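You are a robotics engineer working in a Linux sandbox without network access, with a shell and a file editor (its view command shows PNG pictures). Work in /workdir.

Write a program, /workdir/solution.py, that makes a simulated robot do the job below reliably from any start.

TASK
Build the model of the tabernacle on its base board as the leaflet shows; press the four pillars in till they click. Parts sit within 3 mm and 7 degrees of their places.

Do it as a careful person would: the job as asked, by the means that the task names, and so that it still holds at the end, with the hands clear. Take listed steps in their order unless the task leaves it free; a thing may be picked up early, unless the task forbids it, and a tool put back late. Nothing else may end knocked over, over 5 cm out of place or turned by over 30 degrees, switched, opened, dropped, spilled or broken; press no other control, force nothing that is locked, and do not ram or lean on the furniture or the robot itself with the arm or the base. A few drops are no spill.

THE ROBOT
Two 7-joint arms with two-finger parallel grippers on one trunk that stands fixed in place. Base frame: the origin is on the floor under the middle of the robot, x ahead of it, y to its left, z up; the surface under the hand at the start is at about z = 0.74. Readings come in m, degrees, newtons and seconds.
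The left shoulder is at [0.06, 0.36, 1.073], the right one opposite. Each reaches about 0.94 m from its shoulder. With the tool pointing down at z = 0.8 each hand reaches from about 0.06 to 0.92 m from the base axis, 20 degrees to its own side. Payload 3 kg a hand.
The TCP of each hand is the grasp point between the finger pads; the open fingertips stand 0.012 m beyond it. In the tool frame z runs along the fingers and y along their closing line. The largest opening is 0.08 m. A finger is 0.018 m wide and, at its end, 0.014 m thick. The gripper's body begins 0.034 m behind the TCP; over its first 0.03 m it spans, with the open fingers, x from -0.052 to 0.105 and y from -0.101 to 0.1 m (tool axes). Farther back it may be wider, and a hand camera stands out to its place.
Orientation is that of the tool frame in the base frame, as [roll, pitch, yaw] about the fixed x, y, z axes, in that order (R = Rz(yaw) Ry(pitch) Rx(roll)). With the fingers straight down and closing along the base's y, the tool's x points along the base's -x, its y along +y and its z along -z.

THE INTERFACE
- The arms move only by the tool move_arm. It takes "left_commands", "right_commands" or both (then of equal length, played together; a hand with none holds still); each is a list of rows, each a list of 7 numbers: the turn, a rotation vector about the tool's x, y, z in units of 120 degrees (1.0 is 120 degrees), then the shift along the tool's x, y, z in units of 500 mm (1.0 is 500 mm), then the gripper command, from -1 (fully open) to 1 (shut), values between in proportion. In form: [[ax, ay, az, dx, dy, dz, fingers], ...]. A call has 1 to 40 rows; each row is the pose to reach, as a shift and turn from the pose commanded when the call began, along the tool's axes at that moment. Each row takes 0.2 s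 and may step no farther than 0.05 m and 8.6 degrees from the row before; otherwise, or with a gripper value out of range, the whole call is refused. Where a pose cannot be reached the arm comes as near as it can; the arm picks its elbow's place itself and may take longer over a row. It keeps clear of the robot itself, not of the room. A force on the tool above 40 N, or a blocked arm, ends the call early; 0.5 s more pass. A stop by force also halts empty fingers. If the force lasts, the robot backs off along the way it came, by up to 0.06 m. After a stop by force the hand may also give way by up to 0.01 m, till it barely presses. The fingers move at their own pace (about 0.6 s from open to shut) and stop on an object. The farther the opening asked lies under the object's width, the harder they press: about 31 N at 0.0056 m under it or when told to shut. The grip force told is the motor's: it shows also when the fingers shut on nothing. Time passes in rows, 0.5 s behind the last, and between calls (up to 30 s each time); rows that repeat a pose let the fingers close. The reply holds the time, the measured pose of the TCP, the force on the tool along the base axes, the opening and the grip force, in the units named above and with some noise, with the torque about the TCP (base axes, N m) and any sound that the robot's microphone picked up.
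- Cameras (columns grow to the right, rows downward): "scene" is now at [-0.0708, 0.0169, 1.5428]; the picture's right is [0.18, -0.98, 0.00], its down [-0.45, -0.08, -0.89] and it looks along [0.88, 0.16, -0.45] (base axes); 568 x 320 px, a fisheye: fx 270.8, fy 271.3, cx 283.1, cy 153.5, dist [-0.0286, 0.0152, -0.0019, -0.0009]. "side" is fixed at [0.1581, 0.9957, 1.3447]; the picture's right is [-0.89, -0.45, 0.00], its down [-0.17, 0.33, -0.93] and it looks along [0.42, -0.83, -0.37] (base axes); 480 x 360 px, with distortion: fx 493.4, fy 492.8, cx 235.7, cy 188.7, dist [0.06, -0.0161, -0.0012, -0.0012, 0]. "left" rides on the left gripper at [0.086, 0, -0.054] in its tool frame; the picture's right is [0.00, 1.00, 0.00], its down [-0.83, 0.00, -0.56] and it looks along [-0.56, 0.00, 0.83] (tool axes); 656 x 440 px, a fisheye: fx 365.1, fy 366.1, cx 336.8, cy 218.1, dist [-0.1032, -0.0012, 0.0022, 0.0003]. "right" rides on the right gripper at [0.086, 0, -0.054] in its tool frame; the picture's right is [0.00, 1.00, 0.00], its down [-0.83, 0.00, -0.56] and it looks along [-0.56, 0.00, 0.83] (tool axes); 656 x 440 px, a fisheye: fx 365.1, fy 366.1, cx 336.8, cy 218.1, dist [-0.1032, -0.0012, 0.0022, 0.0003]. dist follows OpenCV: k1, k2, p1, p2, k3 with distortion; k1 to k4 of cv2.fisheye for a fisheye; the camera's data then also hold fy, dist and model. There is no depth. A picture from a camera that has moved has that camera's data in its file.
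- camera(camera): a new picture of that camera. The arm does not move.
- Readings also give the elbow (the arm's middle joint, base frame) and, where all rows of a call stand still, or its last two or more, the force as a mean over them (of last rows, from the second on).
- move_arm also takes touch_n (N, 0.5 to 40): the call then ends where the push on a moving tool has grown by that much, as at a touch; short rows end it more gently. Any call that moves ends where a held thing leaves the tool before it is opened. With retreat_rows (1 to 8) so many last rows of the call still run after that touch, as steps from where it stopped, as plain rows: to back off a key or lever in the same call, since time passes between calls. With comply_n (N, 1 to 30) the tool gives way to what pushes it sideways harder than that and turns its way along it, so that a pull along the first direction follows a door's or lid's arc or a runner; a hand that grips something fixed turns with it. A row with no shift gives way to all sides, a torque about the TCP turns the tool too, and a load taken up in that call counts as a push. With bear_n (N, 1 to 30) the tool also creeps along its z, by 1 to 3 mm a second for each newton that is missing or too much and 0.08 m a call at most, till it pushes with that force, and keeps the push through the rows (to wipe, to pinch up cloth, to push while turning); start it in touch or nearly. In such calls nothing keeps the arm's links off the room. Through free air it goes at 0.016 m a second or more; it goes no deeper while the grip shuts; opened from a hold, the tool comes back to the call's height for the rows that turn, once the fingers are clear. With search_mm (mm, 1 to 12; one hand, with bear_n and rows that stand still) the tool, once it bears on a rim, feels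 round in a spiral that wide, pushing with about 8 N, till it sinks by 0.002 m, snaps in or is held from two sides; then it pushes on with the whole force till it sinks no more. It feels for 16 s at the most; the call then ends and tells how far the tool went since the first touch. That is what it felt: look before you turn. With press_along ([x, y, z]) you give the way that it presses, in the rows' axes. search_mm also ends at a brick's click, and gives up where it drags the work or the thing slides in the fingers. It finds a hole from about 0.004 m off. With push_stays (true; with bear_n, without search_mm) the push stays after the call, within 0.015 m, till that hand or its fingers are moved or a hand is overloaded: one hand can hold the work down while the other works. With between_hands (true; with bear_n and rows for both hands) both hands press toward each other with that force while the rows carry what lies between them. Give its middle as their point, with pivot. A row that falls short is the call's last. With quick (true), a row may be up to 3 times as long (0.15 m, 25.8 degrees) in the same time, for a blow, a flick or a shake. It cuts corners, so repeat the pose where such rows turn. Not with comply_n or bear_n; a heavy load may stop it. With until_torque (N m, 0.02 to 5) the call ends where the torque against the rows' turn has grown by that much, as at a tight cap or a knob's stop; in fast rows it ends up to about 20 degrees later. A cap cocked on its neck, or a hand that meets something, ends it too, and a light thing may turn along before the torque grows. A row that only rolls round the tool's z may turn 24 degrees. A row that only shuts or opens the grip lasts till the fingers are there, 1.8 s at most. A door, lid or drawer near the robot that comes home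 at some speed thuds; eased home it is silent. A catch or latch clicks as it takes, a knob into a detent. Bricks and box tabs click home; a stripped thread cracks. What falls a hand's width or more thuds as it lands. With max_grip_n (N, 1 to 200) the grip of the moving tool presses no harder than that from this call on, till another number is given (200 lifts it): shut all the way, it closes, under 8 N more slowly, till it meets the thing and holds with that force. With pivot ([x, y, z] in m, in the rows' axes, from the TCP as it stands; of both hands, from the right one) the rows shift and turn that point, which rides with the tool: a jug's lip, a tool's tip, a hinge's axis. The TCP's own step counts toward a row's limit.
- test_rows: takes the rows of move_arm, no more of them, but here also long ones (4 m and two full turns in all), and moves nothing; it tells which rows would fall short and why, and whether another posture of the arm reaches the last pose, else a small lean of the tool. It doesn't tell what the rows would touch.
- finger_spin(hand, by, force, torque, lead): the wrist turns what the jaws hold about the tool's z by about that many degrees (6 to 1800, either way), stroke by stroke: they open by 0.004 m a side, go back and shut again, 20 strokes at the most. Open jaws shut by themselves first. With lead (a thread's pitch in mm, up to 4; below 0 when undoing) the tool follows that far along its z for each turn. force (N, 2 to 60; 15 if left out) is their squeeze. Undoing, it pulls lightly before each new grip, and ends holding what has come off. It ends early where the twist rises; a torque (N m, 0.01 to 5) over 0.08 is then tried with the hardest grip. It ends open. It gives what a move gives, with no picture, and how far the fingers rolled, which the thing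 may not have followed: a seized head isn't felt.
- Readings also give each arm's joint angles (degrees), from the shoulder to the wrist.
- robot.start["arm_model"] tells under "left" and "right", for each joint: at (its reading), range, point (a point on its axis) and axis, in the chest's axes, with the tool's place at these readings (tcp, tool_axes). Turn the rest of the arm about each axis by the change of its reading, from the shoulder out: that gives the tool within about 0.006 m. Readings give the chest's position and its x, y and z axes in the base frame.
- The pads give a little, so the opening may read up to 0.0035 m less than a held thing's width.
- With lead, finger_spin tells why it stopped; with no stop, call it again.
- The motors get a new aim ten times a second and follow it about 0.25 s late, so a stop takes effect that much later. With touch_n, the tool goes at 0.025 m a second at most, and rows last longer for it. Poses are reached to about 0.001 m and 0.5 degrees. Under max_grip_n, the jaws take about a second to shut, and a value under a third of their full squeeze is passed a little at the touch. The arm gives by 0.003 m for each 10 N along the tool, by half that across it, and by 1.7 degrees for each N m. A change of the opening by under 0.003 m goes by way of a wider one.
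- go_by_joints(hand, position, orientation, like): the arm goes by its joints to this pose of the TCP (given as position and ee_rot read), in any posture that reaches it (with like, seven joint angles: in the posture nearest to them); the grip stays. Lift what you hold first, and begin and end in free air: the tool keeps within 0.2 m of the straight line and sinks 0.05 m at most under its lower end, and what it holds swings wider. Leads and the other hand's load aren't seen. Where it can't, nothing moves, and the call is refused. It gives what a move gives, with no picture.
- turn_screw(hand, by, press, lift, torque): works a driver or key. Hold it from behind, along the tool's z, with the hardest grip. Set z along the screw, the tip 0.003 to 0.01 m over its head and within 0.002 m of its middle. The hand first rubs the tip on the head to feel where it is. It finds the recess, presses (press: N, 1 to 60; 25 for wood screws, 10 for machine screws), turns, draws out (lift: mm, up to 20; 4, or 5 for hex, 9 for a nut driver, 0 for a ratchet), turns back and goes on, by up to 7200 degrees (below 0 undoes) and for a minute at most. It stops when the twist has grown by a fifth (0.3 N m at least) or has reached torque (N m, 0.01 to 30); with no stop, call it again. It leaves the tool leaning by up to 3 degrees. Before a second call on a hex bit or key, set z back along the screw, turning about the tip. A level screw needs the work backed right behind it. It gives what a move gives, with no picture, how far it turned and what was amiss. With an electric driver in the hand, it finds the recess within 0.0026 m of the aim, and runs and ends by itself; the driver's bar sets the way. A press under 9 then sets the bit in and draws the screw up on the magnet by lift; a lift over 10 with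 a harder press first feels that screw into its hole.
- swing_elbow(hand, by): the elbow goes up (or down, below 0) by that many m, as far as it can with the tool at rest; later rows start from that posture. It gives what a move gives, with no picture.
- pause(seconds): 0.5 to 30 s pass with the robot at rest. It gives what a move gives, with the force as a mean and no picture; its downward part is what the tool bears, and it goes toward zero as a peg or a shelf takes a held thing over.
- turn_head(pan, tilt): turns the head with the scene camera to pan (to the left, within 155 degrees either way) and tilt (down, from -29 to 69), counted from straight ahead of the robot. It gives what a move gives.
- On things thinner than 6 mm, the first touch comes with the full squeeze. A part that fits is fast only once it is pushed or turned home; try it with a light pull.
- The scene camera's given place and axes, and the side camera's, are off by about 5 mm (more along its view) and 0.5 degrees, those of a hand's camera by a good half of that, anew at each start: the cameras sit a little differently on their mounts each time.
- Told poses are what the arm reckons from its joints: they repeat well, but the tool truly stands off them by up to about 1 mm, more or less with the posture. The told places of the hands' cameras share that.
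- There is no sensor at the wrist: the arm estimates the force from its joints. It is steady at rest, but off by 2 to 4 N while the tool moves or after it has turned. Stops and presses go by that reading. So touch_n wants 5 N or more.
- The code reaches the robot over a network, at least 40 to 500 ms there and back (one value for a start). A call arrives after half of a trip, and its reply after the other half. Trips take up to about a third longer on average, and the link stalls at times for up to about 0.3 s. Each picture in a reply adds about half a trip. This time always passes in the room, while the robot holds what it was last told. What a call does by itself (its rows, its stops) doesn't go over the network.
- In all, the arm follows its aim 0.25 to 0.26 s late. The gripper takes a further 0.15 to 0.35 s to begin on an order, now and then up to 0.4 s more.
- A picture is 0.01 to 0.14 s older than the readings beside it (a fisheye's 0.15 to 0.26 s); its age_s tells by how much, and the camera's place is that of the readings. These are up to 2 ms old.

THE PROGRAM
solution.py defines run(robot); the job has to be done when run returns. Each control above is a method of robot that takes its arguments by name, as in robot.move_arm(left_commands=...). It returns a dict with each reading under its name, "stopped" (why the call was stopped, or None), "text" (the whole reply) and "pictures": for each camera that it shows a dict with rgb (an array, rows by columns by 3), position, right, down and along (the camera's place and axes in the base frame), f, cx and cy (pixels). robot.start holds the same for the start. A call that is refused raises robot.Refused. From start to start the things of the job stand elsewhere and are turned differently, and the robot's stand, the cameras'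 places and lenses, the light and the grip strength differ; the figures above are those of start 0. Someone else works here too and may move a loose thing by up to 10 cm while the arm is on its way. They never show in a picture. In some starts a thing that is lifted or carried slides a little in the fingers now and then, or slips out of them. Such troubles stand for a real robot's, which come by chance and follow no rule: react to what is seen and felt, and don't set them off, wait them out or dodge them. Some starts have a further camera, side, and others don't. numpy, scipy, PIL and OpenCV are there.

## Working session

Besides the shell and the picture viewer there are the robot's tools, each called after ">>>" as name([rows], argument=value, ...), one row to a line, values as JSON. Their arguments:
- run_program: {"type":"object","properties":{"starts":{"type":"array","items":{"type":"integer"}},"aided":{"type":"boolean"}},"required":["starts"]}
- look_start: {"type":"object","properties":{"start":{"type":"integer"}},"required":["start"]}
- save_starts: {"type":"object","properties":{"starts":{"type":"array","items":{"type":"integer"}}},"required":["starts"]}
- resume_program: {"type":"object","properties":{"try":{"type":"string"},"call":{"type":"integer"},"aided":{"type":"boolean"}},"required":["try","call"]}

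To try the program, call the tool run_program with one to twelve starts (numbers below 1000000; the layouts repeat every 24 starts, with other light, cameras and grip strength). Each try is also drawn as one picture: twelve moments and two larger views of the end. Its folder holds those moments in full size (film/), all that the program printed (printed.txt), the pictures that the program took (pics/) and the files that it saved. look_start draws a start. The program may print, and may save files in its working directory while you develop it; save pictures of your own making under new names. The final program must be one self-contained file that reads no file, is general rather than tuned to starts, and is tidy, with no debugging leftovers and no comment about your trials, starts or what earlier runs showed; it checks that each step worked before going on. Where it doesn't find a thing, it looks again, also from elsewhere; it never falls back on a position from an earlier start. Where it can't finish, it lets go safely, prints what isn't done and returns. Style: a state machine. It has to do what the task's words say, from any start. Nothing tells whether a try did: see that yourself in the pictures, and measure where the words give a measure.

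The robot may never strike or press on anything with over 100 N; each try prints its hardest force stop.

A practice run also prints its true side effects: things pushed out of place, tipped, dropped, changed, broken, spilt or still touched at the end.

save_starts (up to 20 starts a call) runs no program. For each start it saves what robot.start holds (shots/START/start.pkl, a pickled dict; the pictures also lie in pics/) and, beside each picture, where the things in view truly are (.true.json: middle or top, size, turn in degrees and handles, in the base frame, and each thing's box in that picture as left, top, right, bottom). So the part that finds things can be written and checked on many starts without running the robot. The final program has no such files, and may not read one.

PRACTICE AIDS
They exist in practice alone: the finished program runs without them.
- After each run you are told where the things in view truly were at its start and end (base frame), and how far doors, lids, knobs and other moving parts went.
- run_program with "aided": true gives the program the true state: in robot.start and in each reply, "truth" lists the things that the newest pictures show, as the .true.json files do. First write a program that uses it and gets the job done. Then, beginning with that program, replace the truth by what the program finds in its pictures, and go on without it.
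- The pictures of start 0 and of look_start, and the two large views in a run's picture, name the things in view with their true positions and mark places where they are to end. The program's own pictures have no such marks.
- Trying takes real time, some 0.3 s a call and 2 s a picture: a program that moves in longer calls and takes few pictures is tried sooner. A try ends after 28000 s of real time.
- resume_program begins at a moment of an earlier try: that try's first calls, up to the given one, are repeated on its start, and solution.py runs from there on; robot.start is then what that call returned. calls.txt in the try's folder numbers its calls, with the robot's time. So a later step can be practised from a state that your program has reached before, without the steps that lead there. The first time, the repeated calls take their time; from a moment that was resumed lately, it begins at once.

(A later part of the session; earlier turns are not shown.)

```bash
cd /workdir && cat src/c_edges.py && cat dev/lib.py && cat dev/models0.py
```

```text
# ---------------------------------------------------------------- pictures and their edges

class View:
    """A picture of a hand camera, with the hand's pose and opening at that time."""

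    def __init__(self, picture, tool, gap, mount):
        self.rgb = np.asarray(picture['rgb'], np.float32)
        self.focal = np.array([picture['f'], picture['fy']])
        self.middle = np.array([picture['cx'], picture['cy']])
        self.angles = np.linspace(0, 1.35, 700)
        self.radii = self.angles * np.polyval(np.r_[picture['dist'][3::-1], 1], self.angles ** 2)
        self.told = shift(*picture['position'])
        self.told[:3, :3] = Rotation.from_matrix(np.c_[picture['right'], picture['down'], picture['along']]).as_matrix()
        self.tool, self.gap = tool, gap
        self.pose = self.told @ mount
        dark = (self.rgb.max(2) < 14).astype(np.uint8)
        rows, columns = np.indices(dark.shape)
        dark &= np.hypot(columns - self.middle[0], rows - self.middle[1]) > 0.45 * dark.shape[1]
        lit = 1 - cv2.morphologyEx(dark, cv2.MORPH_OPEN, np.ones((5, 5), np.uint8))
        self.room = cv2.distanceTransform(np.pad(lit, 1), cv2.DIST_L2, 3)[1:-1, 1:-1]

    def project_own(self, points):
        aside = np.hypot(points[..., 0], points[..., 1]) + 1e-12
        radius = np.interp(np.arctan2(aside, points[..., 2]), self.angles, self.radii, right=9.0)
        return self.middle + self.focal * points[..., :2] * (radius / aside)[..., None]

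    def project(self, points):
        return self.project_own(apply(inverse(self.pose), points))

    def rays(self, pixels):
        flat = (pixels - self.middle) / self.focal
        angle = np.interp(np.linalg.norm(flat, axis=-1), self.radii, self.angles)[..., None]
        return np.concatenate([unit(flat) * np.sin(angle), np.cos(angle)], -1) @ self.pose[:3, :3].T

    def margin(self, pixels):
        """How many pixels each place lies inside the lit picture."""
        return sample(self.room, pixels)

    @property
    def eye(self):
        return self.pose[:3, 3]


def sample(image, pixels):
    """The image's values at pixel places of any array shape; zero outside of it."""
    flat = np.asarray(pixels, np.float32).reshape(-1, 2)
    padded = np.zeros((len(flat) // 512 * 512 + 512, 2), np.float32)
    padded[:len(flat)] = flat
    values = cv2.remap(image, padded.reshape(-1, 512, 2), None, cv2.INTER_LINEAR)
    return values.reshape(len(padded), -1)[:len(flat)].reshape(np.shape(pixels)[:-1] + image.shape[2:])


def tint(rgb):
    """Colour without brightness, on a scale where a colour cast is only an offset."""
    logs = np.log(np.asarray(rgb, np.float32) + 10)
    return logs - logs.mean(-1, keepdims=True)


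TINTS = tint(list(COLOURS.values()))
LIGHTNESS = np.log(np.mean(list(COLOURS.values()), 1))


class Outline:
    """The edge points of a body that a view should show, and where the picture does show them."""

    def __init__(self, view, body, others):
        self.view, shape = view, body.shape
        sight = shape.points - apply(inverse(body.pose), view.eye)
        left, right = np.sum(sight * shape.left, 1) < 0, np.sum(sight * shape.right, 1) < 0
        index = np.flatnonzero(np.where(shape.facet, left != right, left | right))
        points = apply(body.pose, shape.points[index])
        pixels = view.project(points)
        along = view.project(points + shape.tangents[index] @ body.pose[:3, :3].T * MM) - pixels
        keep = (view.margin(pixels) > 5) & (np.linalg.norm(along, axis=1) > 0.25)
        index, points, pixels, along = index[keep], points[keep], pixels[keep], along[keep]
        across = unit(along) @ np.array([[0.0, 1.0], [-1.0, 0.0]])
        probes = view.rays(pixels + np.array([-1.6, -0.3, 0.3, 1.6])[:, None, None] * across).reshape(-1, 3)
        depth, paint, normal, owner = (a.reshape((5, len(index)) + a.shape[1:]) for a in cast(
            view.eye, np.r_[probes, unit(points - view.eye)], [body] + others))
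        seen = (depth[4] > np.linalg.norm(points - view.eye, axis=1) - 0.4 * MM) & (owner[1:3] == 0).any(0)
        seen &= (paint != PAINT['hidden']).all(0) & (paint[0] == paint[1]) & (paint[2] == paint[3])
        crease = (np.sum(normal[1] * normal[2], 1) < 0.6) & (np.sum(normal[0] * normal[3], 1) < 0.6)
        keep = seen & ((paint[1] != paint[2]) | crease)
        self.index, self.across, self.paints = index[keep], across[keep], paint[1:3, keep]
        self.points = shape.points[self.index]
        self.contrast = TINTS[self.paints[1]] - TINTS[self.paints[0]]
        self.coloured = (np.linalg.norm(self.contrast, axis=1) > 0.2) & (self.paints > 0).all(0)
        self.worth = shape.share[self.index] * np.minimum(1, np.linalg.norm(along[keep], axis=1) / 2)
        self.worth *= np.where(self.paints[0] == self.paints[1], 0.25, 1.0)
        self.found, self.weight = pixels[keep], np.zeros(len(self.index))

    def search(self, pose, reach):
        """Looks across each edge, with the body at this pose, for the likeliest step in colour within reach pixels."""
        if not len(self.index):
            return self
        pixels = self.view.project(apply(pose, self.points))
        steps = np.arange(-np.ceil(reach) - 3, np.ceil(reach) + 3.1, 0.5)
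        line = pixels[:, None] + steps[:, None] * self.across[:, None]
        along = (self.across @ np.array([[0.0, 1.0], [-1.0, 0.0]]))[:, None]
        rgb = sum(sample(self.view.rgb, line + k * along) for k in (-1.2, 0, 1.2)) / 3
        before, after = (rgb[:, :-12] + rgb[:, 2:-10]) / 2, (rgb[:, 10:-2] + rgb[:, 12:]) / 2
        slope = (rgb[:, 7:-5] + rgb[:, 8:-4] - rgb[:, 4:-8] - rgb[:, 5:-7]) / 2
        steps, size = steps[6:-6], np.linalg.norm(self.contrast, axis=1)[:, None]
        match = np.einsum('nkc,nc->nk', tint(after) - tint(before), unit(self.contrast)) / (0.6 * size + 1e-6)
        lighter = (LIGHTNESS[self.paints[1]] - LIGHTNESS[self.paints[0]])[:, None] * (self.paints > 0).all(0)[:, None]
        plain = np.where((np.abs(lighter) > 0.2) & (lighter * slope.sum(2) < 0), 0.1, 1.0)
        gate = np.where(self.coloured[:, None], np.clip(match, 0, 1) ** 2, plain)
        steep = np.linalg.norm(slope, axis=2)
        strength = np.minimum(steep / (rgb.mean((1, 2))[:, None] + 25), 0.5) ** 0.5 * gate
        peak = (steep >= np.roll(steep, 1, 1)) & (steep >= np.roll(steep, -1, 1)) & (steep > 5)
        peak[:, [0, -1]] = False
        score = peak * strength * np.exp(-0.5 * (steps / reach) ** 2) * (self.view.margin(line[:, 6:-6]) > 4)
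        rows, best = np.arange(len(score)), np.clip(score.argmax(1), 1, len(steps) - 2)
        a, b, c = (steep[rows, best + k] for k in (-1, 0, 1))
        offset = steps[best] + 0.5 * np.clip((a - c) / (2 * (a - 2 * b + c) - 1e-6), -0.5, 0.5)
        self.found = pixels + offset[:, None] * self.across
        self.weight = self.worth * np.clip((strength[rows, best] * peak[rows, best] - 0.1) / 0.35, 0, 1)
        return self

    def misses(self, in_camera):
        """How many pixels each found edge lies from the model's, with the body at this pose in the camera's frame."""
        return np.sum((self.view.project_own(apply(in_camera, self.points)) - self.found) * self.across, 1)


def settle(misses, weights, x, spread, scale, rounds=3):
    """Robust least squares: minimises the weighted misses, with a prior of the given spread around zero."""
    x, spread = np.array(x, float), np.asarray(spread, float)
    steps = np.minimum(spread, 1.0) * 1e-3
    for _ in range(rounds):
        now = misses(x)
        slopes = np.array([(misses(x + step) - now) / step.sum() for step in np.diag(steps)]).T * spread
        robust = weights / (1 + (now / scale) ** 2) ** 2
        normal = slopes.T @ (slopes * robust[:, None]) + np.eye(len(x))
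        x -= spread * np.linalg.solve(normal, slopes.T @ (robust * now) + x / spread)
    return x, spread * np.sqrt(np.diag(np.linalg.inv(normal)))
import glob,pickle,os,time
_root=os.path.dirname(os.path.dirname(os.path.abspath(__file__)))
for _f in sorted(glob.glob(_root+'/src/*.py')): exec(compile(open(_f).read(),_f,'exec'))
np.set_printoptions(precision=3, suppress=True, linewidth=200)
def pose_of(p,R):
    T=np.eye(4); T[:3,:3]=R; T[:3,3]=p; return T
def view_of(s,mount=np.eye(4)): return View(s['pic'],pose_of(s['p'],s['R']),s.get('gap',0.08),mount)
def draw(view,outs,poses,sc=2.5,crop=None,gain=1.2):
    im=np.clip(view.rgb*gain,0,255).astype(np.uint8)[...,::-1]
    x0,y0=0,0
    if crop is not None:
        x0,y0,x1,y1=crop; im=cv2.copyMakeBorder(im,300,300,300,300,0)[y0+300:y1+300,x0+300:x1+300]
    im=cv2.resize(im,None,fx=sc,fy=sc,interpolation=cv2.INTER_CUBIC)
    for o,P in zip(outs,poses):
        if not len(o.index): continue
        px=view.project(apply(P,o.points)); m=o.misses(inverse(view.pose)@P)
        for p,w,mm in zip(px,o.weight,m):
            c=(0,255,0) if (w>0 and abs(mm)<1) else (0,0,255)
            cv2.circle(im,tuple(int(round(v*16)) for v in (p-[x0,y0]+0.5)*sc-0.5),16,c,-1,cv2.LINE_AA,4)
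    return im
def tile(ims,cols):
    h=max(i.shape[0] for i in ims); w=max(i.shape[1] for i in ims); rows=-(-len(ims)//cols)
    M=np.zeros((rows*h,cols*w,3),np.uint8)
    for k,i in enumerate(ims): M[(k//cols)*h:(k//cols)*h+i.shape[0],(k%cols)*w:(k%cols)*w+i.shape[1]]=i
    return M
def repoint(solids,origin):
    # sample points of a re-dimensioned shape
    E=[[(a,b) for a,b,*_ in s.edges()] for s in solids]
    A=np.array([E[int(i)][int(n)][0] for i,n,_ in origin]); B=np.array([E[int(i)][int(n)][1] for i,n,_ in origin])
    return A+(B-A)*origin[:,2:3]
def m_board(d):
    H=d['H']; T=d['T']
    s=block(0,0,364,150,0,H,'wood')
    s+=patch(d['ark'],0,d['arkw'],d['arkl'],H,'recess')+patch(d['inc'],0,d['incw'],d['incw'],H,'recess')
    s+=patch(d['tab'],d['tabv'],d['tabl'],d['tabw'],H,'recess')+patch(d['lam'],d['lamv'],d['laml'],d['lamw'],H,'recess')
    s+=spot(d['lav'],0,d['lavr'],H,'recess')+patch(d['alt'],0,d['altw'],d['altw'],H,'recess')
    for v in (-1,1):
        for u,l,il in ((d['su'],d['sl'],d['sil']),(d['lu'],d['ll'],d['lil'])):
            s+=block(u,v*d['v'],l,d['w'],H,T,'silver')+patch(u,v*d['v'],il,d['iw'],T+d['iz'],'hole')
        for u in (d['p1'],d['p2']):
            s+=block(u,v*d['pv'],d['pw'],d['pw'],H,d['PT'],'silver')+spot(u,v*d['pv'],d['pr'],d['PT'],'hole')
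    s+=block(d['eu'],0,d['w'],d['el'],H,T,'silver')+patch(d['eu'],0,d['iw'],d['eil'],T+d['iz'],'hole')
    return s
D_board=dict(H=18,T=30,PT=30,ark=-126,arkw=19.6,arkl=31,inc=-52,incw=15.5,tab=4,tabv=20,tabl=30,tabw=16.6,lam=4,lamv=-19.5,laml=22.5,lamw=15,lav=97,lavr=10,alt=149.3,altw=42,
  su=-125.5,sl=55,sil=48,lu=-11.7,ll=107.5,lil=100,v=46,w=13,iw=6,iz=0,p1=-82,p2=58,pv=46,pw=18,pr=5.5,eu=-163,el=75,eil=68)
def fingers(view):
    out=[]
    for sg in (-1,1):
        g=view.gap*500
        s=block(0,sg*(g+7),22,20,-12,14,'hidden')+block(0,sg*(g+14),26,32,-40,-8,'hidden')
        out+=s
    out+=block(0,0,50,210,-100,-32,'hidden')
    return Body('hand',Shape(out,0.05),view.tool)
TABLE=Body('table',Shape(block(800,-180,600,900,700,740,'table'),1.0),np.eye(4))
def frame(x,y,L,W,l,w,l2,w2,z0,z1,paint):
    # four walls between the outer L x W and an inner l x w (at z0) .. l2 x w2 (at z1)
    o0,o1,i0,i1=rectangle(x,y,L,W,z0),rectangle(x,y,L,W,z1),rectangle(x,y,l,w,z0),rectangle(x,y,l2,w2,z1)
    return [Solid([o0[k-1],o0[k],i0[k],i0[k-1]],[o1[k-1],o1[k],i1[k],i1[k-1]],paint) for k in range(4)]
def m_board(d):
    H=d['H']; T=d['T']; C=d['C']
    s=block(0,0,364,150,0,H,'wood')
    s+=patch(d['ark'],0,d['arkw'],d['arkl'],H,'recess')+patch(d['inc'],0,d['incw'],d['incw'],H,'recess')
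    s+=patch(d['tab'],d['tabv'],d['tabl'],d['tabw'],H,'recess')+patch(d['lam'],d['lamv'],d['laml'],d['lamw'],H,'recess')
    s+=spot(d['lav'],0,d['lavr'],H,'recess')+patch(d['alt'],0,d['altw'],d['altw'],H,'recess')
    def slot(u,v,L,W,l,w): return block(u,v,L,W,H,C,'hidden')+patch(u,v,l,w,C,'hole')+frame(u,v,L,W,l,w,l+3,w+3,C,T,'silver')
    for v in (-1,1):
        for u,l,il in ((d['su'],d['sl'],d['sil']),(d['lu'],d['ll'],d['lil'])):
            s+=slot(u,v*d['v'],l,d['w'],il,d['iw'])
        for u in (d['p1'],d['p2']):
            s+=block(u,v*d['pv'],d['pw'],d['pw'],H,d['PT']-0.02,'recess')+patch(u,v*d['pv'],d['pw'],d['pw'],d['PT'],'silver')
    s+=slot(d['eu'],0,d['w'],d['el'],d['iw'],d['eil'])
    return s
D_board={'H': 19, 'T': 29.5,'C':28, 'PT': 29.5, 'ark': -126.05, 'arkw': 19.49, 'arkl': 31.42, 'inc': -51.93, 'incw': 15.28, 'tab': 4.51, 'tabv': 19.7, 'tabl': 30.22, 'tabw': 17.45, 'lam': 4.05, 'lamv': -20.14, 'laml': 23.3, 'lamw': 15.32, 'lav': 97.36, 'lavr': 10.21, 'alt': 149.73, 'altw': 42.37, 'su': -126.02, 'sl': 56.14, 'sil': 48.85, 'lu': -11.81, 'll': 108.37, 'lil': 100.88, 'v': 46.02, 'w': 12.4, 'iw': 5.53, 'p1': -81.9, 'p2': 58.19, 'pv': 46.05, 'pw': 17.67, 'eu': -164.09, 'el': 75.3, 'eil': 68.6}
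def horns(o,r,z0,z1,p): return [s for a in (-o,o) for b in (-o,o) for s in lathe(a,b,[(r,z0),(0.5,z1)],p,10)]
def m_ark(d):
    s=block(0,0,d['w'],d['l'],0,d['f'],'gold')+frame(0,0,d['w'],d['l'],d['iw'],d['il'],d['iw'],d['il'],d['f'],d['h'],'gold')
    for a in (-1,1): s+=rod((a*d['pu'],-d['pl'],d['pz']),(a*d['pu'],d['pl'],d['pz']),d['pr'],'gold')
    return s
D_ark=dict(w=18,l=30,f=11,h=25,iw=13,il=24,pu=10.5,pl=27,pz=9,pr=1.3)
def m_lid(d):
    s=block(0,0,d['iw'],d['il'],0,d['z0'],'gold')+block(0,0,d['w'],d['l'],d['z0'],d['z1'],'gold')
    for b in (-1,1):
        s+=lathe(0,b*d['cv'],[(d['cr'],d['z1']),(d['cr2'],d['cz']),(1.8,d['cz']+1.5),(1,d['hz'])],'gold',12)
        for a in (-1,1):
            s+=[Solid(rectangle(a*d['wu'],b*d['wv0'],d['wt'],d['ww'],d['z1']),[(x,y,d['wz']+(d['wv1']-b*y)*0.25) for x,y,z in rectangle(a*d['wu'],b*d['wv1'],d['wt'],d['ww'],0)],'gold')]
    return s
D_lid=dict(iw=11,il=22,z0=5,z1=9,w=18,l=30,cv=10.5,cr=3.5,cr2=3,cz=19,hz=24.5,wu=4.7,wv0=9,wv1=4.5,wt=2,ww=6.5,wz=25)
def m_incense(d): return block(0,0,d['w'],d['w'],0,d['z0'],'gold')+block(0,0,d['t'],d['t'],d['z0'],d['z1'],'gold')+horns(d['o'],d['r'],d['z1'],d['h'],'gold')
D_incense=dict(w=14,t=16,z0=27,z1=30,o=6,r=1.7,h=35)
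def m_table(d):
    s=block(0,0,d['l'],d['w'],0,d['z0'],'gold')+block(0,0,d['L'],d['W'],d['z1'],d['z2'],'gold')
    for a in (-1,1):
        s+=lathe(a*d['bu'],0,[(d['br'],d['z2']),(d['br'],d['h'])],'bread')
        for b in (-1,1): s+=block(a*d['lu'],b*d['lv'],d['lw'],d['lw'],d['z0'],d['z1'],'gold')
    return s
D_table=dict(l=28,w=16,z0=6,z1=17,z2=23,L=30,W=18,bu=6.8,br=5.3,h=31,lu=11.5,lv=5.5,lw=4)
def m_lamp(d):
    s=block(0,0,d['l'],d['w'],0,d['z0'],'gold')+lathe(0,0,[(3.5,d['z0']),(d['r']+.2,d['z0']+5),(d['r']+.2,d['cz'])],'gold',12)
    for k in range(-3,4): s+=lathe(k*d['p'],0,[(d['r'],d['cz']),(d['cr'],d['cz']+1.5),(d['cr'],d['h'])],'gold',12)
    for k in (1,2,3):
        R=k*d['p']; pts=[(R,0,d['cz'])]+[(R*np.cos(a),0,d['az']-R*np.sin(a)) for a in np.linspace(0,np.pi,2*k+3)]+[(-R,0,d['cz'])]
        for a,b in zip(pts,pts[1:]): s+=rod(a,b,d['r'],'gold')
    return s
D_lamp=dict(l=22,w=14,z0=14,r=1.4,cz=45,p=5.8,cr=2,h=49,az=39)
def m_foot(d): return lathe(0,0,[(d['r'],0),(d['r'],d['z0']),(d['r1'],d['z1']),(d['r2'],d['z2']),(d['pr'],d['z2']),(d['pr'],d['h']-1.2),(d['pr']-1,d['h'])],'bronze')
D_foot=dict(r=9,z0=14,r1=6.5,z1=18,r2=7.3,z2=20,pr=3,h=26)
def m_basin(d): return lathe(0,0,[(d['r0'],0),(d['r1'],d['z1']),(d['r'],d['z2']),(d['r'],d['h'])],'bronze',32)+spot(0,0,d['wr'],d['h'],'water')
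D_basin=dict(r0=8,r1=13,z1=4,r=16,z2=9,h=17.5,wr=14.3)
def m_altar(d): return block(0,0,d['w'],d['w'],0,d['f'],'bronze')+frame(0,0,d['w'],d['w'],d['i'],d['i'],d['i2'],d['i2'],d['f'],d['z'],'bronze')+horns(d['o'],d['r'],d['z'],d['h'],'bronze')
D_altar=dict(w=40,f=21,z=29,i=30,i2=30,o=17.8,r=1.8,h=34)
def m_grate(d): return block(0,0,d['w'],d['w'],0,d['z0'],'coal')+lathe(0,0,[(d['r0'],d['z0']),(d['r'],d['z1']),(0.6,d['h'])],'flame')
D_grate=dict(w=28,z0=5,r0=8,r=8,z1=20,h=28)
def pillar(d,x,y,z): return lathe(x,y,[(d['r'],z),(d['r'],z+d['z0']),(d['cr'],z+d['z1']),(d['pr'],z+d['z1']),(d['pr'],z+d['h']-4),(0.9,z+d['h'])],'gold')
def m_holder(d):
    s=block(0,0,d['w'],d['l'],0,d['H'],'grey')
    for a in (-1,1):
        for b in (-1,1): s+=pillar(d,a*d['o'],b*d['o2'],0)+spot(a*d['o'],b*d['o2'],d['hr'],d['H'],'hole')
    return s
D_holder=dict(w=75,l=75,H=20,o=22,o2=22,r=6,z0=80,cr=7,z1=86,pr=2.5,h=98,hr=7)
def m_rack(d):
    s=[]
    xs=[-d['L']/2]+[v for k in range(-3,4) for v in (k*d['p']-(d['g'] if k<2 else d['g2'])/2,k*d['p']+(d['g'] if k<2 else d['g2'])/2)]+[d['L2']/2]
    s+=block((d['L2']-d['L'])/4,0,(d['L']+d['L2'])/2,d['W'],0,d['f'],'grey')
    for a,b in zip(xs[::2],xs[1::2]): s+=block((a+b)/2,0,b-a,d['W'],d['f'],d['H'],'grey')
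    for k,l,t in zip(range(-3,2),(56,108,76,56,108),(d['t1'],d['t2'],d['t3'],d['t1'],d['t2'])):
        s+=block(k*d['p'],0,d['t'],l+d['dl'],d['tz'],d['h'],'gold')+block(k*d['p'],0,d['t'],t,d['f'],d['tz'],'gold')
    for k,c in ((2,'purple'),(3,'red')):
        s+=block(k*d['p'],0,d['ct'],d['cw'],d['f'],d['bz'],c)+block(k*d['p'],0,d['bw'],d['bl'],d['bz'],d['bh'],c)
        for b in (-1,1): s+=spot(k*d['p'],b*d['hv'],d['hr'],d['bh'],'hole')
    return s
D_rack=dict(L=245,L2=245,W=90,f=4.5,H=14,p=35,g=5.5,g2=4,t=4,dl=0,tz=15,h=80.5,t1=48,t2=100,t3=68,ct=2.5,cw=72,bw=14,bl=112,bz=69,bh=76,hv=46,hr=3.3)
```

```bash
cd /workdir && cat dev/base.py && cat dev/e3.py && cat dev/fitboard.py && cat dev/fitpart.py && cat dev/maps.py && cat tab.py
```

```text
import numpy as np, cv2, pickle, time
from scipy.spatial.transform import Rotation as Rot
np.set_printoptions(precision=4, suppress=True, linewidth=200)
def rpy(R): return [float(x) for x in Rot.from_matrix(R).as_euler('xyz',degrees=True)]
def R_of(e): return Rot.from_euler('xyz',e,degrees=True).as_matrix()
def Rz(a): return Rot.from_euler('z',a,degrees=True).as_matrix()
def Ry(a): return Rot.from_euler('y',a,degrees=True).as_matrix()
def Rx(a): return Rot.from_euler('x',a,degrees=True).as_matrix()
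DOWN=np.diag([-1.,1,-1])
CAM=np.array([0.086,0,-0.054])
def skew(a): return np.array([[0,-a[2],a[1]],[a[2],0,-a[0]],[-a[1],a[0],0]])
class Kin:
    def __init__(s,start,side):
        m=start['arm_model'][side]; c=np.array(start['chest position'])
        s.at=np.radians(m['at']); s.lim=np.radians(m['range']); s.pt=np.array(m['point'])+c; s.ax=np.array(m['axis']); s.ax/=np.linalg.norm(s.ax,axis=1)[:,None]
        s.tcp=np.array(m['tcp'])+c; s.R=np.array(m['tool_axes']).T; s.K=[skew(a) for a in s.ax]
    def fk(s,q):
        q=np.atleast_2d(q); n=len(q)
        R=np.tile(np.eye(3),(n,1,1)); t=np.zeros((n,3)); P=[];A=[]
        for i in range(7):
            P.append(R@s.pt[i]+t); A.append(R@s.ax[i])
            d=(q[:,i]-s.at[i])[:,None,None]
            R=R@(np.eye(3)+np.sin(d)*s.K[i]+(1-np.cos(d))*(s.K[i]@s.K[i])); t=P[-1]-R@s.pt[i]
        return R@s.tcp+t,R@s.R,np.stack(P,1),np.stack(A,1)
    def ik(s,p,R,q,it=40):
        q=np.array(q,float)
        for _ in range(it):
            tp,tR,P,A=s.fk(q)
            e=np.c_[p-tp,0.3*Rot.from_matrix(R@tR.transpose(0,2,1)).as_rotvec()]
            J=np.concatenate([np.cross(A,tp[:,None]-P),0.3*A],2).transpose(0,2,1)
            dq=(J.transpose(0,2,1)@np.linalg.solve(J@J.transpose(0,2,1)+2e-4*np.eye(6),e[...,None]))[...,0]
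            dq/=np.maximum(1,np.abs(dq).max(1)/0.4)[:,None]
            q=np.clip(q+dq,s.lim[:,0]+0.05,s.lim[:,1]-0.05)
        return q,np.linalg.norm(e,axis=1)
class Arm:
    def __init__(s,robot,side):
        s.r=robot; s.side=side; s.g=-1.; s.take(robot.start); s.sync(); s.kin=Kin(robot.start,side)
    def take(s,rep):
        s.rep=rep; s.p=np.array(rep[s.side+'_position']); s.R=R_of(rep[s.side+'_ee_rot'])
        s.F=np.array(rep[s.side+'_ft_force']); s.gap=rep[s.side+'_finger_gap']; s.q=np.radians(rep[s.side+'_joint angles'])
    def sync(s): s.cp=s.p.copy(); s.cR=s.R.copy()
    def move(s,p,R=None,g=None,step=0.04,astep=8,hold=0,**kw):
        p=np.array(p,float); R=s.cR if R is None else R
        if g is not None: s.g=g
        while True:
            d=s.cR.T@(p-s.cp); rv=Rot.from_matrix(s.cR.T@R).as_rotvec(degrees=True)
            n=max(1,int(np.ceil(max(np.linalg.norm(d)/step,np.linalg.norm(rv)/astep))))
            m=min(n,40-hold)
            rows=[list(rv*(k/n)/120)+list(d*(k/n)/0.5)+[s.g] for k in range(1,m+1)]
            rows+= [rows[-1]]*hold
            rep=s.r.move_arm(**{s.side+'_commands':[[float(x) for x in r] for r in rows]},**kw)
            s.take(rep)
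            if rep['stopped']:
                print('stopped',rep['stopped']); s.sync(); return rep
            s.cp=s.cp+s.cR@d*(m/n); s.cR=s.cR@Rot.from_rotvec(rv*m/n,degrees=True).as_matrix()
            if m==n: return rep
    def posture(s,p,R):
        seeds=np.radians([[a,35,-a*0.8+b,110,0,40,c] for a in (-10,15,40,60) for b in (0,20) for c in (-160,-90,0,80)])
        q,e=s.kin.ik(np.array(p),R,seeds)
        P=s.kin.fk(q)[2]
        cost=1e3*(e>5e-4)+0.3*np.abs(q[:,4])+0.2*np.abs(q[:,2])+0.1*np.abs(q-s.q).sum(1)+20*np.maximum(0,-0.39-P[:,3,1])
        i=np.argmin(cost); return q[i] if cost[i]<1e3 else None
    def go(s,p,R):
        q=s.posture(p,R)
        if q is None: print('no ik',p); return None
        t0=s.rep['t']; q0=s.q
        try: rep=s.r.go_by_joints(hand=s.side,position=[float(x) for x in p],orientation=rpy(R),like=[float(x) for x in np.degrees(q)])
        except s.r.Refused as e: print('refused',e); return None
        s.take(rep); s.cp=np.array(p,float); s.cR=R
        s.info='dt %.1f dqmax %.0f qerr %.1f perr %s'%(rep['t']-t0,np.degrees(np.abs(q-q0).max()),np.degrees(np.abs(q-s.q).max()),(s.p-p)*1e3)
        if rep['stopped']: print('stopped',rep['stopped']); s.sync()
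        return rep
    def look(s,campos,pitch=0,yaw=0):
        R=Rz(yaw)@Ry(-pitch)@DOWN
        return s.go(np.array(campos)-R@CAM,R)
def aim(arm,pt,dist,elev,yaw):
    d=Rz(yaw)@np.array([np.cos(np.radians(elev)),0,-np.sin(np.radians(elev))])
    return arm.look(np.array(pt)-dist*d,pitch=56-elev,yaw=yaw)
SHOTS=[]
def snap(robot,arm,tag,cam=None):
    arm.take(robot.pause(seconds=0.5))
    rep=robot.camera(camera=cam or arm.side)
    p=rep['pictures'][cam or arm.side]
    SHOTS.append(dict(tag=tag,pic=p,p=arm.p.copy(),R=arm.R.copy(),side=arm.side,truth=rep.get('truth'),q=arm.rep[arm.side+'_joint angles'],gap=arm.gap))
    return p
def dump(name='shots.pkl'): pickle.dump(SHOTS,open(name,'wb'))
def run(robot):
    R=Arm(robot,'right'); L=Arm(robot,'left')
    T={t['name']:t for t in robot.start['truth']}
    t0=time.time()
    def shot(A,tag,c,dist,el,yaw):
        if aim(A,c,dist,el,yaw) is not None:
            snap(robot,A,(tag,el,yaw,tuple(c))); print(len(SHOTS)-1,tag,el,yaw,A.info,'%.0f'%(time.time()-t0))
    L.go([0.5,0.45,1.05],DOWN)
    b=np.array(T['model base board']['centre'])
    for u,el,yaw in [(0,56,0),(0.1,56,0),(-0.1,56,0),(0.1,75,30),(0,75,0),(-0.1,75,-30),(-0.08,56,-60),(0,56,-90),(0.12,56,-45),(0.12,56,45),(0.08,56,90),(-0.05,56,90),(-0.08,45,45),(-0.1,35,0),(0.05,35,0)]:
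        shot(R,'board',b+[-0.01,u,0.005],0.16,el,yaw)
    h=np.array([0.685,-0.435,0.79])
    R.go([0.6,-0.35,0.97],DOWN)
    for el,yaw,d in [(56,0,0.17),(80,0,0.17),(56,-45,0.17),(56,-90,0.17),(35,-70,0.19),(35,-30,0.19),(35,-10,0.19)]:
        shot(R,'holder',h,d,el,yaw)
    R.go([0.6,-0.35,1.0],DOWN)
    R.go([0.45,-0.35,1.05],DOWN)
    r=np.array(T['end wall panel']['centre'])
    for dx,el,yaw,d in [(-0.05,56,0,0.18),(-0.07,30,0,0.2),(0.12,56,0,0.16),(0.12,75,0,0.16),(0.12,56,-45,0.16),(0.12,56,-90,0.16),(0.12,30,-90,0.19),(0.03,30,-90,0.19),(-0.05,30,-90,0.19),(-0.05,30,-45,0.19),(0.03,75,-90,0.18)]:
        shot(L,'rack',r+[dx,0,0],d,el,yaw)
    for u,el,yaw in [(0.1,56,0),(0.1,56,-45),(0.1,45,-80),(0.05,40,-30),(0.12,56,30)]:
        shot(L,'board',b+[-0.01,u,0.005],0.2,el,yaw)
    # the right hand seen by the left camera
    L.go([0.5,0.3,1.05],DOWN)
    for yaw in (0,45,90,-90):
        R.go([0.6,-0.08,1.0],Rz(yaw)@DOWN)
        aim(L,[0.6,-0.08,1.06],0.32,10,-90); snap(robot,R,('hand',yaw),'left')
    dump()
import sys; sys.path.insert(0,'dev')
from lib import *
exec(open('dev/models0.py').read())
S=[s for s in pickle.load(open('runs/007_start15/shots.pkl','rb')) if s['tag'][0]=='board']
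V=[view_of(s) for s in S]; side=[int(s['side']=='left') for s in S]
D=dict(D_board); keys=[k for k in D if k!='iz']; nk=len(keys)
B0=upright(0.76,-0.167,0.74,-90)
n=len(V)
x=np.zeros(4+12+6*n+nk)
def unpack(x):
    B=B0@upright(*x[:4]); M=[nudge(x[4:10]),nudge(x[10:16])]
    return B,[V[i].told@M[side[i]]@nudge(x[16+6*i:22+6*i]) for i in range(n)]
for it,(reach,free) in enumerate([(14,0),(10,0),(6,1),(4,1),(3,1),(2,1),(2,1)]):
    t=time.time()
    D={**D_board,**{k:D_board[k]+x[16+6*n+j] for j,k in enumerate(keys)}}
    sh=Shape(m_board(D),2.5*MM); B,C=unpack(x)
    dP=np.array([(repoint(m_board({**D,k:D[k]+0.1}),sh.origin)-sh.points)/0.1 for k in keys]); d0=x[16+6*n:].copy()
    O=[]
    for v,c in zip(V,C):
        v.pose=c; O.append(Outline(v,Body('b',sh,B),[TABLE,fingers(v)]).search(B,reach))
    def mis(x):
        B,C=unpack(x); P=sh.points+np.tensordot(x[16+6*n:]-d0,dP,1); r=[]
        for o,c in zip(O,C):
            o.points=P[o.index]; r.append(o.misses(inverse(c)@B))
        return np.concatenate(r)
    w=np.concatenate([o.weight for o in O])
    sp=np.r_[.01,.01,.003,2,[.003]*3,[.5]*3,[.003]*3,[.5]*3,np.tile([.0005]*3+[.1]*3,n),[2 if free else 1e-3]*nk]
    x,sd=settle(mis,w*0.5,x,sp,max(0.7,reach/3))
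    r=mis(x); print(it,len(r),'inl %.2f'%np.mean((np.abs(r)<1)&(w>0)),'med %.2f'%np.median(np.abs(r[w>0])),x[:4]*[1e3,1e3,1e3,1],x[4:10]*[1e3,1e3,1e3,1,1,1],x[10:16]*[1e3,1e3,1e3,1,1,1],'%.1fs'%(time.time()-t))
print({k:round(float(D_board[k]+x[16+6*n+j]),2) for j,k in enumerate(keys)})
print(x[16:16+6*n].reshape(n,6)*[1e3,1e3,1e3,1,1,1])
B,C=unpack(x)
for v,c in zip(V,C): v.pose=c
cv2.imwrite('v/a.png',tile([draw(V[i],[O[i]],[B],2.4,(0,50,656,350)) for i in (0,8)],1))
pickle.dump(dict(right=nudge(x[4:10]),left=nudge(x[10:16]),B=B),open('dev/cal15.pkl','wb'))
import sys; sys.path.insert(0,'dev')
from lib import *
exec(open('dev/models0.py').read())
cal=pickle.load(open('dev/cal15.pkl','rb'))
S6=pickle.load(open('runs/006_start15/shots.pkl','rb')); S7=pickle.load(open('runs/007_start15/shots.pkl','rb'))
def fit(name,S,B0,show,half,spacing=1.0,reaches=((10,0),(6,0),(4,1),(3,1),(2,1),(2,1)),zs=0.001):
    mk=globals()['m_'+name]; D0=globals()['D_'+name]; keys=list(D0); nk=len(keys)
    V=[view_of(s,cal[s['side']]) for s in S]; n=len(V); C0=[v.pose for v in V]
    x=np.zeros(4+6*n+nk)
    def unpack(x): return B0@upright(*x[:4]),[C0[i]@nudge(x[4+6*i:10+6*i]) for i in range(n)]
    for it,(reach,free) in enumerate(reaches):
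        D={k:D0[k]+x[4+6*n+j] for j,k in enumerate(keys)}
        sh=Shape(mk(D),spacing*MM); B,C=unpack(x)
        dP=np.array([(repoint(mk({**D,k:D[k]+0.01}),sh.origin)-sh.points)/0.01 for k in keys]); d0=x[4+6*n:].copy()
        O=[]
        for v,c in zip(V,C):
            v.pose=c; O.append(Outline(v,Body('b',sh,B),[TABLE,fingers(v)]).search(B,reach))
        def mis(x):
            B,C=unpack(x); P=sh.points+np.tensordot(x[4+6*n:]-d0,dP,1); r=[]
            for o,c in zip(O,C):
                o.points=P[o.index]; r.append(o.misses(inverse(c)@B))
            return np.concatenate(r)
        w=np.concatenate([o.weight for o in O])
        sp=np.r_[.01,.01,zs,5,np.tile([.0004]*3+[.05]*3,n),[1 if free else 1e-3]*nk]
        x,sd=settle(mis,w*0.5,x,sp,max(0.7,reach/3))
    r=mis(x); print(name,len(r),'inl %.2f'%np.mean((np.abs(r)<1)&(w>0)),'med %.2f'%np.median(np.abs(r[w>0])),x[:4]*[1e3,1e3,1e3,1])
    print('  ',{k:round(float(D0[k]+x[4+6*n+j]),1) for j,k in enumerate(keys)})
    B,C=unpack(x); ims=[]
    for v,c in zip(V,C): v.pose=c
    for i in show:
        u,v=V[i].project(apply(B,sh.centre)).astype(int)
        ims.append(draw(V[i],[O[i]],[B],390/(2*half),(u-half,v-half,u+half,v+half),1.4))
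    return ims
if __name__=='__main__':
  ims=[]
  if sys.argv[1]=='parts':
    for name,full,idx,show in [('ark','model ark',range(42,48),(0,4)),('lid','winged ark lid',range(21,24),(0,2)),('incense','incense altar',range(12,18),(1,2)),('table','showbread table',range(24,30),(1,3)),('lamp','seven-branched lampstand',range(0,6),(1,2)),('basin','laver basin',range(30,36),(1,4)),('altar','bronze altar',range(6,12),(1,4)),('grate','fire grate',range(36,42),(1,3)),('foot','laver foot',range(48,54),(1,3))]:
        t=[t for t in S6[idx[0]]['truth'] if t['name']==full][0]
        ims+=fit(name,[S6[i] for i in idx],upright(*t['centre'][:2],0.74,t['yaw']),show,95)
    cv2.imwrite('v/a.png',tile(ims[:16],4))
  else:
    ims+=fit('holder',S7[14:21],upright(0.693,-0.4295,0.74,-12.5),(0,1,3,6),150,1.5,((20,0),(14,1),(10,1),(6,1),(4,1),(3,1),(2,1),(2,1)))
    ims+=fit('rack',S7[21:31],upright(0.705,0.103,0.74,-3),(1,2,3,4,5,7,8,9),200,2,((10,0),(8,1),(6,1),(4,1),(3,1),(2,1),(2,1)))
    cv2.imwrite('v/b.png',tile(ims,4))
import sys; sys.path.insert(0,'dev')
from sheet import *
def plan(pic,z,x0,x1,y0,y1,res):
    xs=np.arange(x1,x0,-res); ys=np.arange(y1,y0,-res)
    Y,X=np.meshgrid(ys,xs)
    uv=proj(pic,np.c_[X.ravel(),Y.ravel(),np.full(X.size,z)]).astype(np.float32).reshape(X.shape+(2,))
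    return cv2.remap(pic['rgb'],uv[...,0],uv[...,1],cv2.INTER_CUBIC)
if __name__=='__main__':
    ims=[]
    for s in [0,1,5,15,19,23]:
        d=pickle.load(open(f'shots/{s}/start.pkl','rb'))
        im=plan(d['pictures']['right'],0.74,0.4,1.2,-0.8,0.4,0.0015)[...,::-1].copy()
        for x in np.arange(0.4,1.2,0.1): 
            v=int((1.2-x)/0.0015); cv2.line(im,(0,v),(799,v),(0,255,0),1); cv2.putText(im,'%.1f'%x,(2,v-2),0,0.4,(255,255,255))
        for y in np.arange(-0.8,0.4,0.1): 
            u=int((0.4-y)/0.0015); cv2.line(im,(u,0),(u,600),(0,255,0),1); cv2.putText(im,'%.1f'%y,(u+2,12),0,0.4,(255,255,255))
        ims.append(im)
    cv2.imwrite('v/a.png',np.vstack([np.hstack(ims[i:i+2]) for i in range(0,len(ims),2)]))
import json,glob,pickle,sys
for s in range(24):
    th={}
    for f in sorted(glob.glob(f'shots/{s}/pics/*.true.json')):
        d=json.load(open(f))
        for t in d['things']:
            th[(t['name'],tuple(t['centre']) if 'centre' in t else str(t))]=t
    d=pickle.load(open(f'shots/{s}/start.pkl','rb'))
    print('---',s,list(d['pictures']),d['left_position'],d['right_position'],d['head pan, tilt'])
    print('; '.join(f"{k[0]} {t.get('centre')} y{t.get('yaw')}" for k,t in sorted(th.items())))
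```

```bash
cd /workdir && python tab.py | cut -c1-1100 | head -12; cat shots/0/pics/000_scene.true.json | head -c 2500; ls runs/005_start0/pics | head -30
```

```text
--- 0 ['scene', 'right', 'left', 'side'] [0.6426, 0.1935, 1.0131] [0.5406, -0.3132, 1.0514] [10.3, 27.0]
bronze altar [0.63, -0.169, 0.757] y-167.0; end wall panel [0.771, 0.156, 0.783] y-91.0; fire grate [0.842, -0.477, 0.754] y120.0; incense altar [0.599, -0.239, 0.757] y27.0; laver basin [0.763, -0.443, 0.749] y-139.0; laver foot [0.928, 0.254, 0.753] y10.0; long wall panel [0.736, 0.156, 0.783] y-91.0; long wall panel [0.841, 0.154, 0.783] y-91.0; model ark [0.616, 0.153, 0.752] y39.0; model base board [0.755, -0.108, 0.755] y-90.0; purple veil panel [0.876, 0.154, 0.78] y-91.0; seven-branched lampstand [0.576, -0.084, 0.764] y-27.0; short wall panel [0.701, 0.157, 0.783] y-91.0; short wall panel [0.806, 0.155, 0.783] y-91.0; showbread table [0.639, -0.458, 0.756] y73.0; winged ark lid [0.691, -0.37, 0.753] y150.0
--- 1 ['scene', 'right', 'left', 'side'] [0.4295, 0.5595, 1.0642] [0.559, -0.4117, 1.0005] [7.8, 46.9]
bronze altar [0.742, -0.488, 0.757] y162.0; end wall panel [0.738, 0.125, 0.783] y-98.0; fire grate [0.769, -0.41, 0.754] y-142.0; incense altar [0.624, -0.089, 0.757] y-25.0; laver basin [0.573, -0.538, 0.749] y21.0; laver foot [0.607, 0.053, 0.753] y-48.0; long wall panel [0.703, 0.129, 0.783] y-98.0; long wall panel [0.807, 0.115, 0.783] y-98.0; model ark [0.623, -0.406, 0.752] y69.0; model base board [0.755, -0.158, 0.755] y-90.0; purple veil panel [0.842, 0.111, 0.78] y-98.0; seven-branched lampstand [0.559, -0.164, 0.764] y136.0; short wall panel [0.668, 0.134, 0.783] y-98.0; short wall panel [0.772, 0.12, 0.783] y-98.0; showbread table [0.816, -0.473, 0.756] y0.0; winged ark lid [0.629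, -0.221, 0.753] y68.0
--- 2 ['scene', 'right', 'left', 'side'] [0.5542, 0.0375, 1.0026] [0.5536, -0.3603, 1.0496] [11.0, 53.5]
bronze altar [0.796, -0.472, 0.757] y134.0; end wall panel [0.731, 0.081, 0.783] y-83.0; fire grate [0.676, -0.532, 0.754] y-80.0; incense altar [0.669, -0.306, 0.757] y-87.0; laver basin [0.805, -0.58, 0.749] y-13.0; laver foot [0.625, -0.012, 0.753] y116.0; long wall panel [0.697, 0.077, 0.783] y-83.0; long wall panel [0.801, 0.089, 0.783] y-83.0; model ark [0.621, -0.156, 0.752] y151.0; model base board [0.798, -0.198, 0.755] y-89.0; purple veil panel [0.836, 0.093, 0.78] y-83.0; seven-branched lampstand [0.682, -0.037, 0.764] y55.0; short wall panel [0.662, 0.073, 0.783] y-83.0; short wall panel [0.766, 0.085, 0.783] y-83.0; showbread table [0.627, -0.258, 0.756] y-177.0; winged ark lid [0.657, -0.102, 0.753] y94.0
--- 3 ['scene', 'right', 'left', 'side'] [0.5824, 0.1524, 0.9931] [0.6174, -0.2925, 1.0209] [-21.5, 39.7]
bronze altar [0.785, -0.36, 0.757] y-65.0; end wall panel [0.749, 0.193, 0.783] y-90.0; fire grate [0.743, -0.436, 0.754] y-19.0; incense altar [0.664, 0.026, 0.757] y160.0; laver basin [0.679, -0.484, 0.749] y-1.0; laver foot [0.664, -0.114, 0.753] y-74.0; long wall panel [0.714, 0.193, 0.783] y-90.0; long wall panel [0.819, 0.194, 0.783] y-90.0; model ark [0.62, 0.137, 0.752] y15.0; model base board [0.796, -0.106, 0.755] y-92.0; purple veil panel [0.854, 0.194, 0.78] y-90.0; seven-branched lampstand [0.639, -0.189, 0.764] y26.0; short wall panel [0.679, 0.193, 0.783] y-90.0; short wall panel [0.784, 0.193, 0.783] y-90.0; showbread table [0.647, -0.06, 0.756] y-85.0; winged ark lid [0.837, -0.418, 0.753] y-101.0
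--- 4 ['scene', 'right', 'left', 'side'] [0.6589, 0.1036, 1.0572] [0.5271, -0.3728, 1.0653] [-14.2, 31.1]
bronze altar [0.804, -0.385, 0.757] y-13.0; end wall panel [0.677, 0.138, 0.783] y-93.0; fire grate [0.79, -0.523, 0.754] y-98.0; incense altar [0.611, -0.163, 0.757] y75.0; laver basin [0.842, -0.535, 0.749] y-110.0; laver foot [0.545, 0.126, 0.753] y84.0; long wall panel [0.642, 0.14, 0.783] y-93.0; long wall panel [0.747, 0.134, 0.783] y-93.0; model ark [0.623, -0.259, 0.752] y168.0; model base board [0.756, -0.157, 0.755] y-87.0; purple veil panel [0.782, 0.132, 0.78] y-93.0; seven-branched lampstand [0.705, -0.427, 0.764] y-96.0; short wall panel [0.607, 0.142, 0.783] y-93.0; short wall panel [0.712, 0.136, 0.783] y-93.0; showbread table [0.628, -0.008, 0.756] y56.0; winged ark lid [0.603, -0.118, 0.753] y15.0
--- 5 ['scene', 'right', 'left', 'side'] [0.4804, 0.0696, 1.0264] [0.5169, -0.419, 1.0178] [-12.9, 50.0]
bronze altar [0.777, -0.459, 0.757] y78.0; end wall panel [0.638, 0.069, 0.783] y-93.0; fire grate [0.583, -0.603, 0.754] y-104.0; incense altar [0.625, -0.296, 0.757] y81.0; laver basin [0.842, -0.564, 0.749] y161.0; laver foot [0.668, 0.147, 0.753] y-50.0; long wall panel [0.603, 0.071, 0.783] y-93.0; long wall panel [0.708, 0.065, 0.783] y-93.0; model ark [0.603, -0.189, 0.752] y-154.0; model base board [0.755, -0.211, 0.755] y-93.0; purple veil panel [0.743, 0.063, 0.78] y-93.0; seven-branched lampstand [0.627, -0.372, 0.764] y-156.0; short wall panel [0.568, 0.073, 0.783] y-93.0; short wall panel [0.673, 0.067, 0.783] y-93.0; showbread table [0.631, -0.119, 0.756] y-108.0; winged ark lid [0.74, -0.521, 0.753] y118.0
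{"time_s": 0.0, "things": [{"name": "model base board", "centre": [0.755, -0.108, 0.755], "size": [0.364, 0.15, 0.03], "yaw": -90.0, "tilt": 0, "foot_top_z": [0.74, 0.77], "box": [302, 217, 394, 259]}, {"name": "model ark", "centre": [0.616, 0.153, 0.752], "size": [0.024, 0.054, 0.025], "yaw": 39.0, "tilt": 0, "foot_top_z": [0.74, 0.765], "box": [273, 251, 287, 260]}, {"name": "winged ark lid", "centre": [0.691, -0.37, 0.753], "size": [0.018, 0.03, 0.026], "yaw": 150.0, "tilt": 0, "foot_top_z": [0.74, 0.766], "box": [403, 247, 412, 255]}, {"name": "incense altar", "centre": [0.599, -0.239, 0.757], "size": [0.016, 0.016, 0.035], "yaw": 27.0, "tilt": 0, "foot_top_z": [0.74, 0.775], "box": [377, 263, 384, 272]}, {"name": "showbread table", "centre": [0.639, -0.458, 0.756], "size": [0.03, 0.018, 0.031], "yaw": 73.0, "tilt": 0, "foot_top_z": [0.74, 0.771], "box": [424, 256, 435, 266]}, {"name": "seven-branched lampstand", "centre": [0.576, -0.084, 0.764], "size": [0.039, 0.014, 0.049], "yaw": -27.0, "tilt": 0, "foot_top_z": [0.74, 0.789], "box": [336, 261, 344, 274]}, {"name": "laver foot", "centre": [0.928, 0.254, 0.753], "size": [0.018, 0.018, 0.026], "yaw": 10.0, "tilt": 0, "foot_top_z": [0.74, 0.766]}, {"name": "laver basin", "centre": [0.763, -0.443, 0.749], "size": [0.032, 0.032, 0.018], "yaw": -139.0, "tilt": 0, "foot_top_z": [0.74, 0.757], "box": [416, 236, 425, 244]}, {"name": "bronze altar", "centre": [0.63, -0.169, 0.757], "size": [0.04, 0.04, 0.034], "yaw": -167.0, "tilt": 0, "foot_top_z": [0.74, 0.774], "box": [355, 254, 370, 268]}, {"name": "fire grate", "centre": [0.842, -0.477, 0.754], "size": [0.028, 0.028, 0.028], "yaw": 120.0, "tilt": 0, "foot_top_z": [0.74, 0.768], "box": [418, 225, 427, 233]}, {"name": "end wall panel", "centre": [0.771, 0.156, 0.783], "size":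 [0.076, 0.005, 0.076], "yaw": -91.0, "tilt": 0, "foot_top_z": [0.745, 0.82], "box": [277, 216, 295, 223]}, {"name": "short wall panel", "centre": [0.701, 0.157, 0.783], "size": [0.056, 0.005, 0.076], "yaw": -91.0, "tilt": 0, "foot_top_z": [0.745, 0.82], "box": [275, 227, 290, 241]}, {"name": "short wall panel", "centre": [0.806, 0.155, 0.783], "size": [0.056, 0.005, 0.076], "yaw": -91.0, "tilt": 0, "foot_top_z": [0.745, 0.82], "box": [281, 211, 293, 218]}, {"name": "long wall panel", "centre": [0.736, 0.156, 0.783], "size": [0.108, 0.005, 0.076], "yaw": -91.0, "tilt": 0, "foot_top_z": [0.745, 0.82], "box": [270, 221, 297, 238]}, {"name": "long wall panel", "centre": [0.841, 0.154, 0.7000_left.json
000_left.png
000_right.json
000_right.png
000_scene.json
000_scene.png
000_side.json
000_side.png
003_right.json
003_right.png
006_right.json
006_right.png
008_right.json
008_right.png
010_right.json
010_right.png
012_right.json
012_right.png
015_right.json
015_right.png
017_right.json
017_right.png
019_right.json
019_right.png
021_right.json
021_right.png
024_right.json
024_right.png
026_right.json
026_right.pngException ignored on flushing sys.stdout:
BrokenPipeError: [Errno 32] Broken pipe
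```

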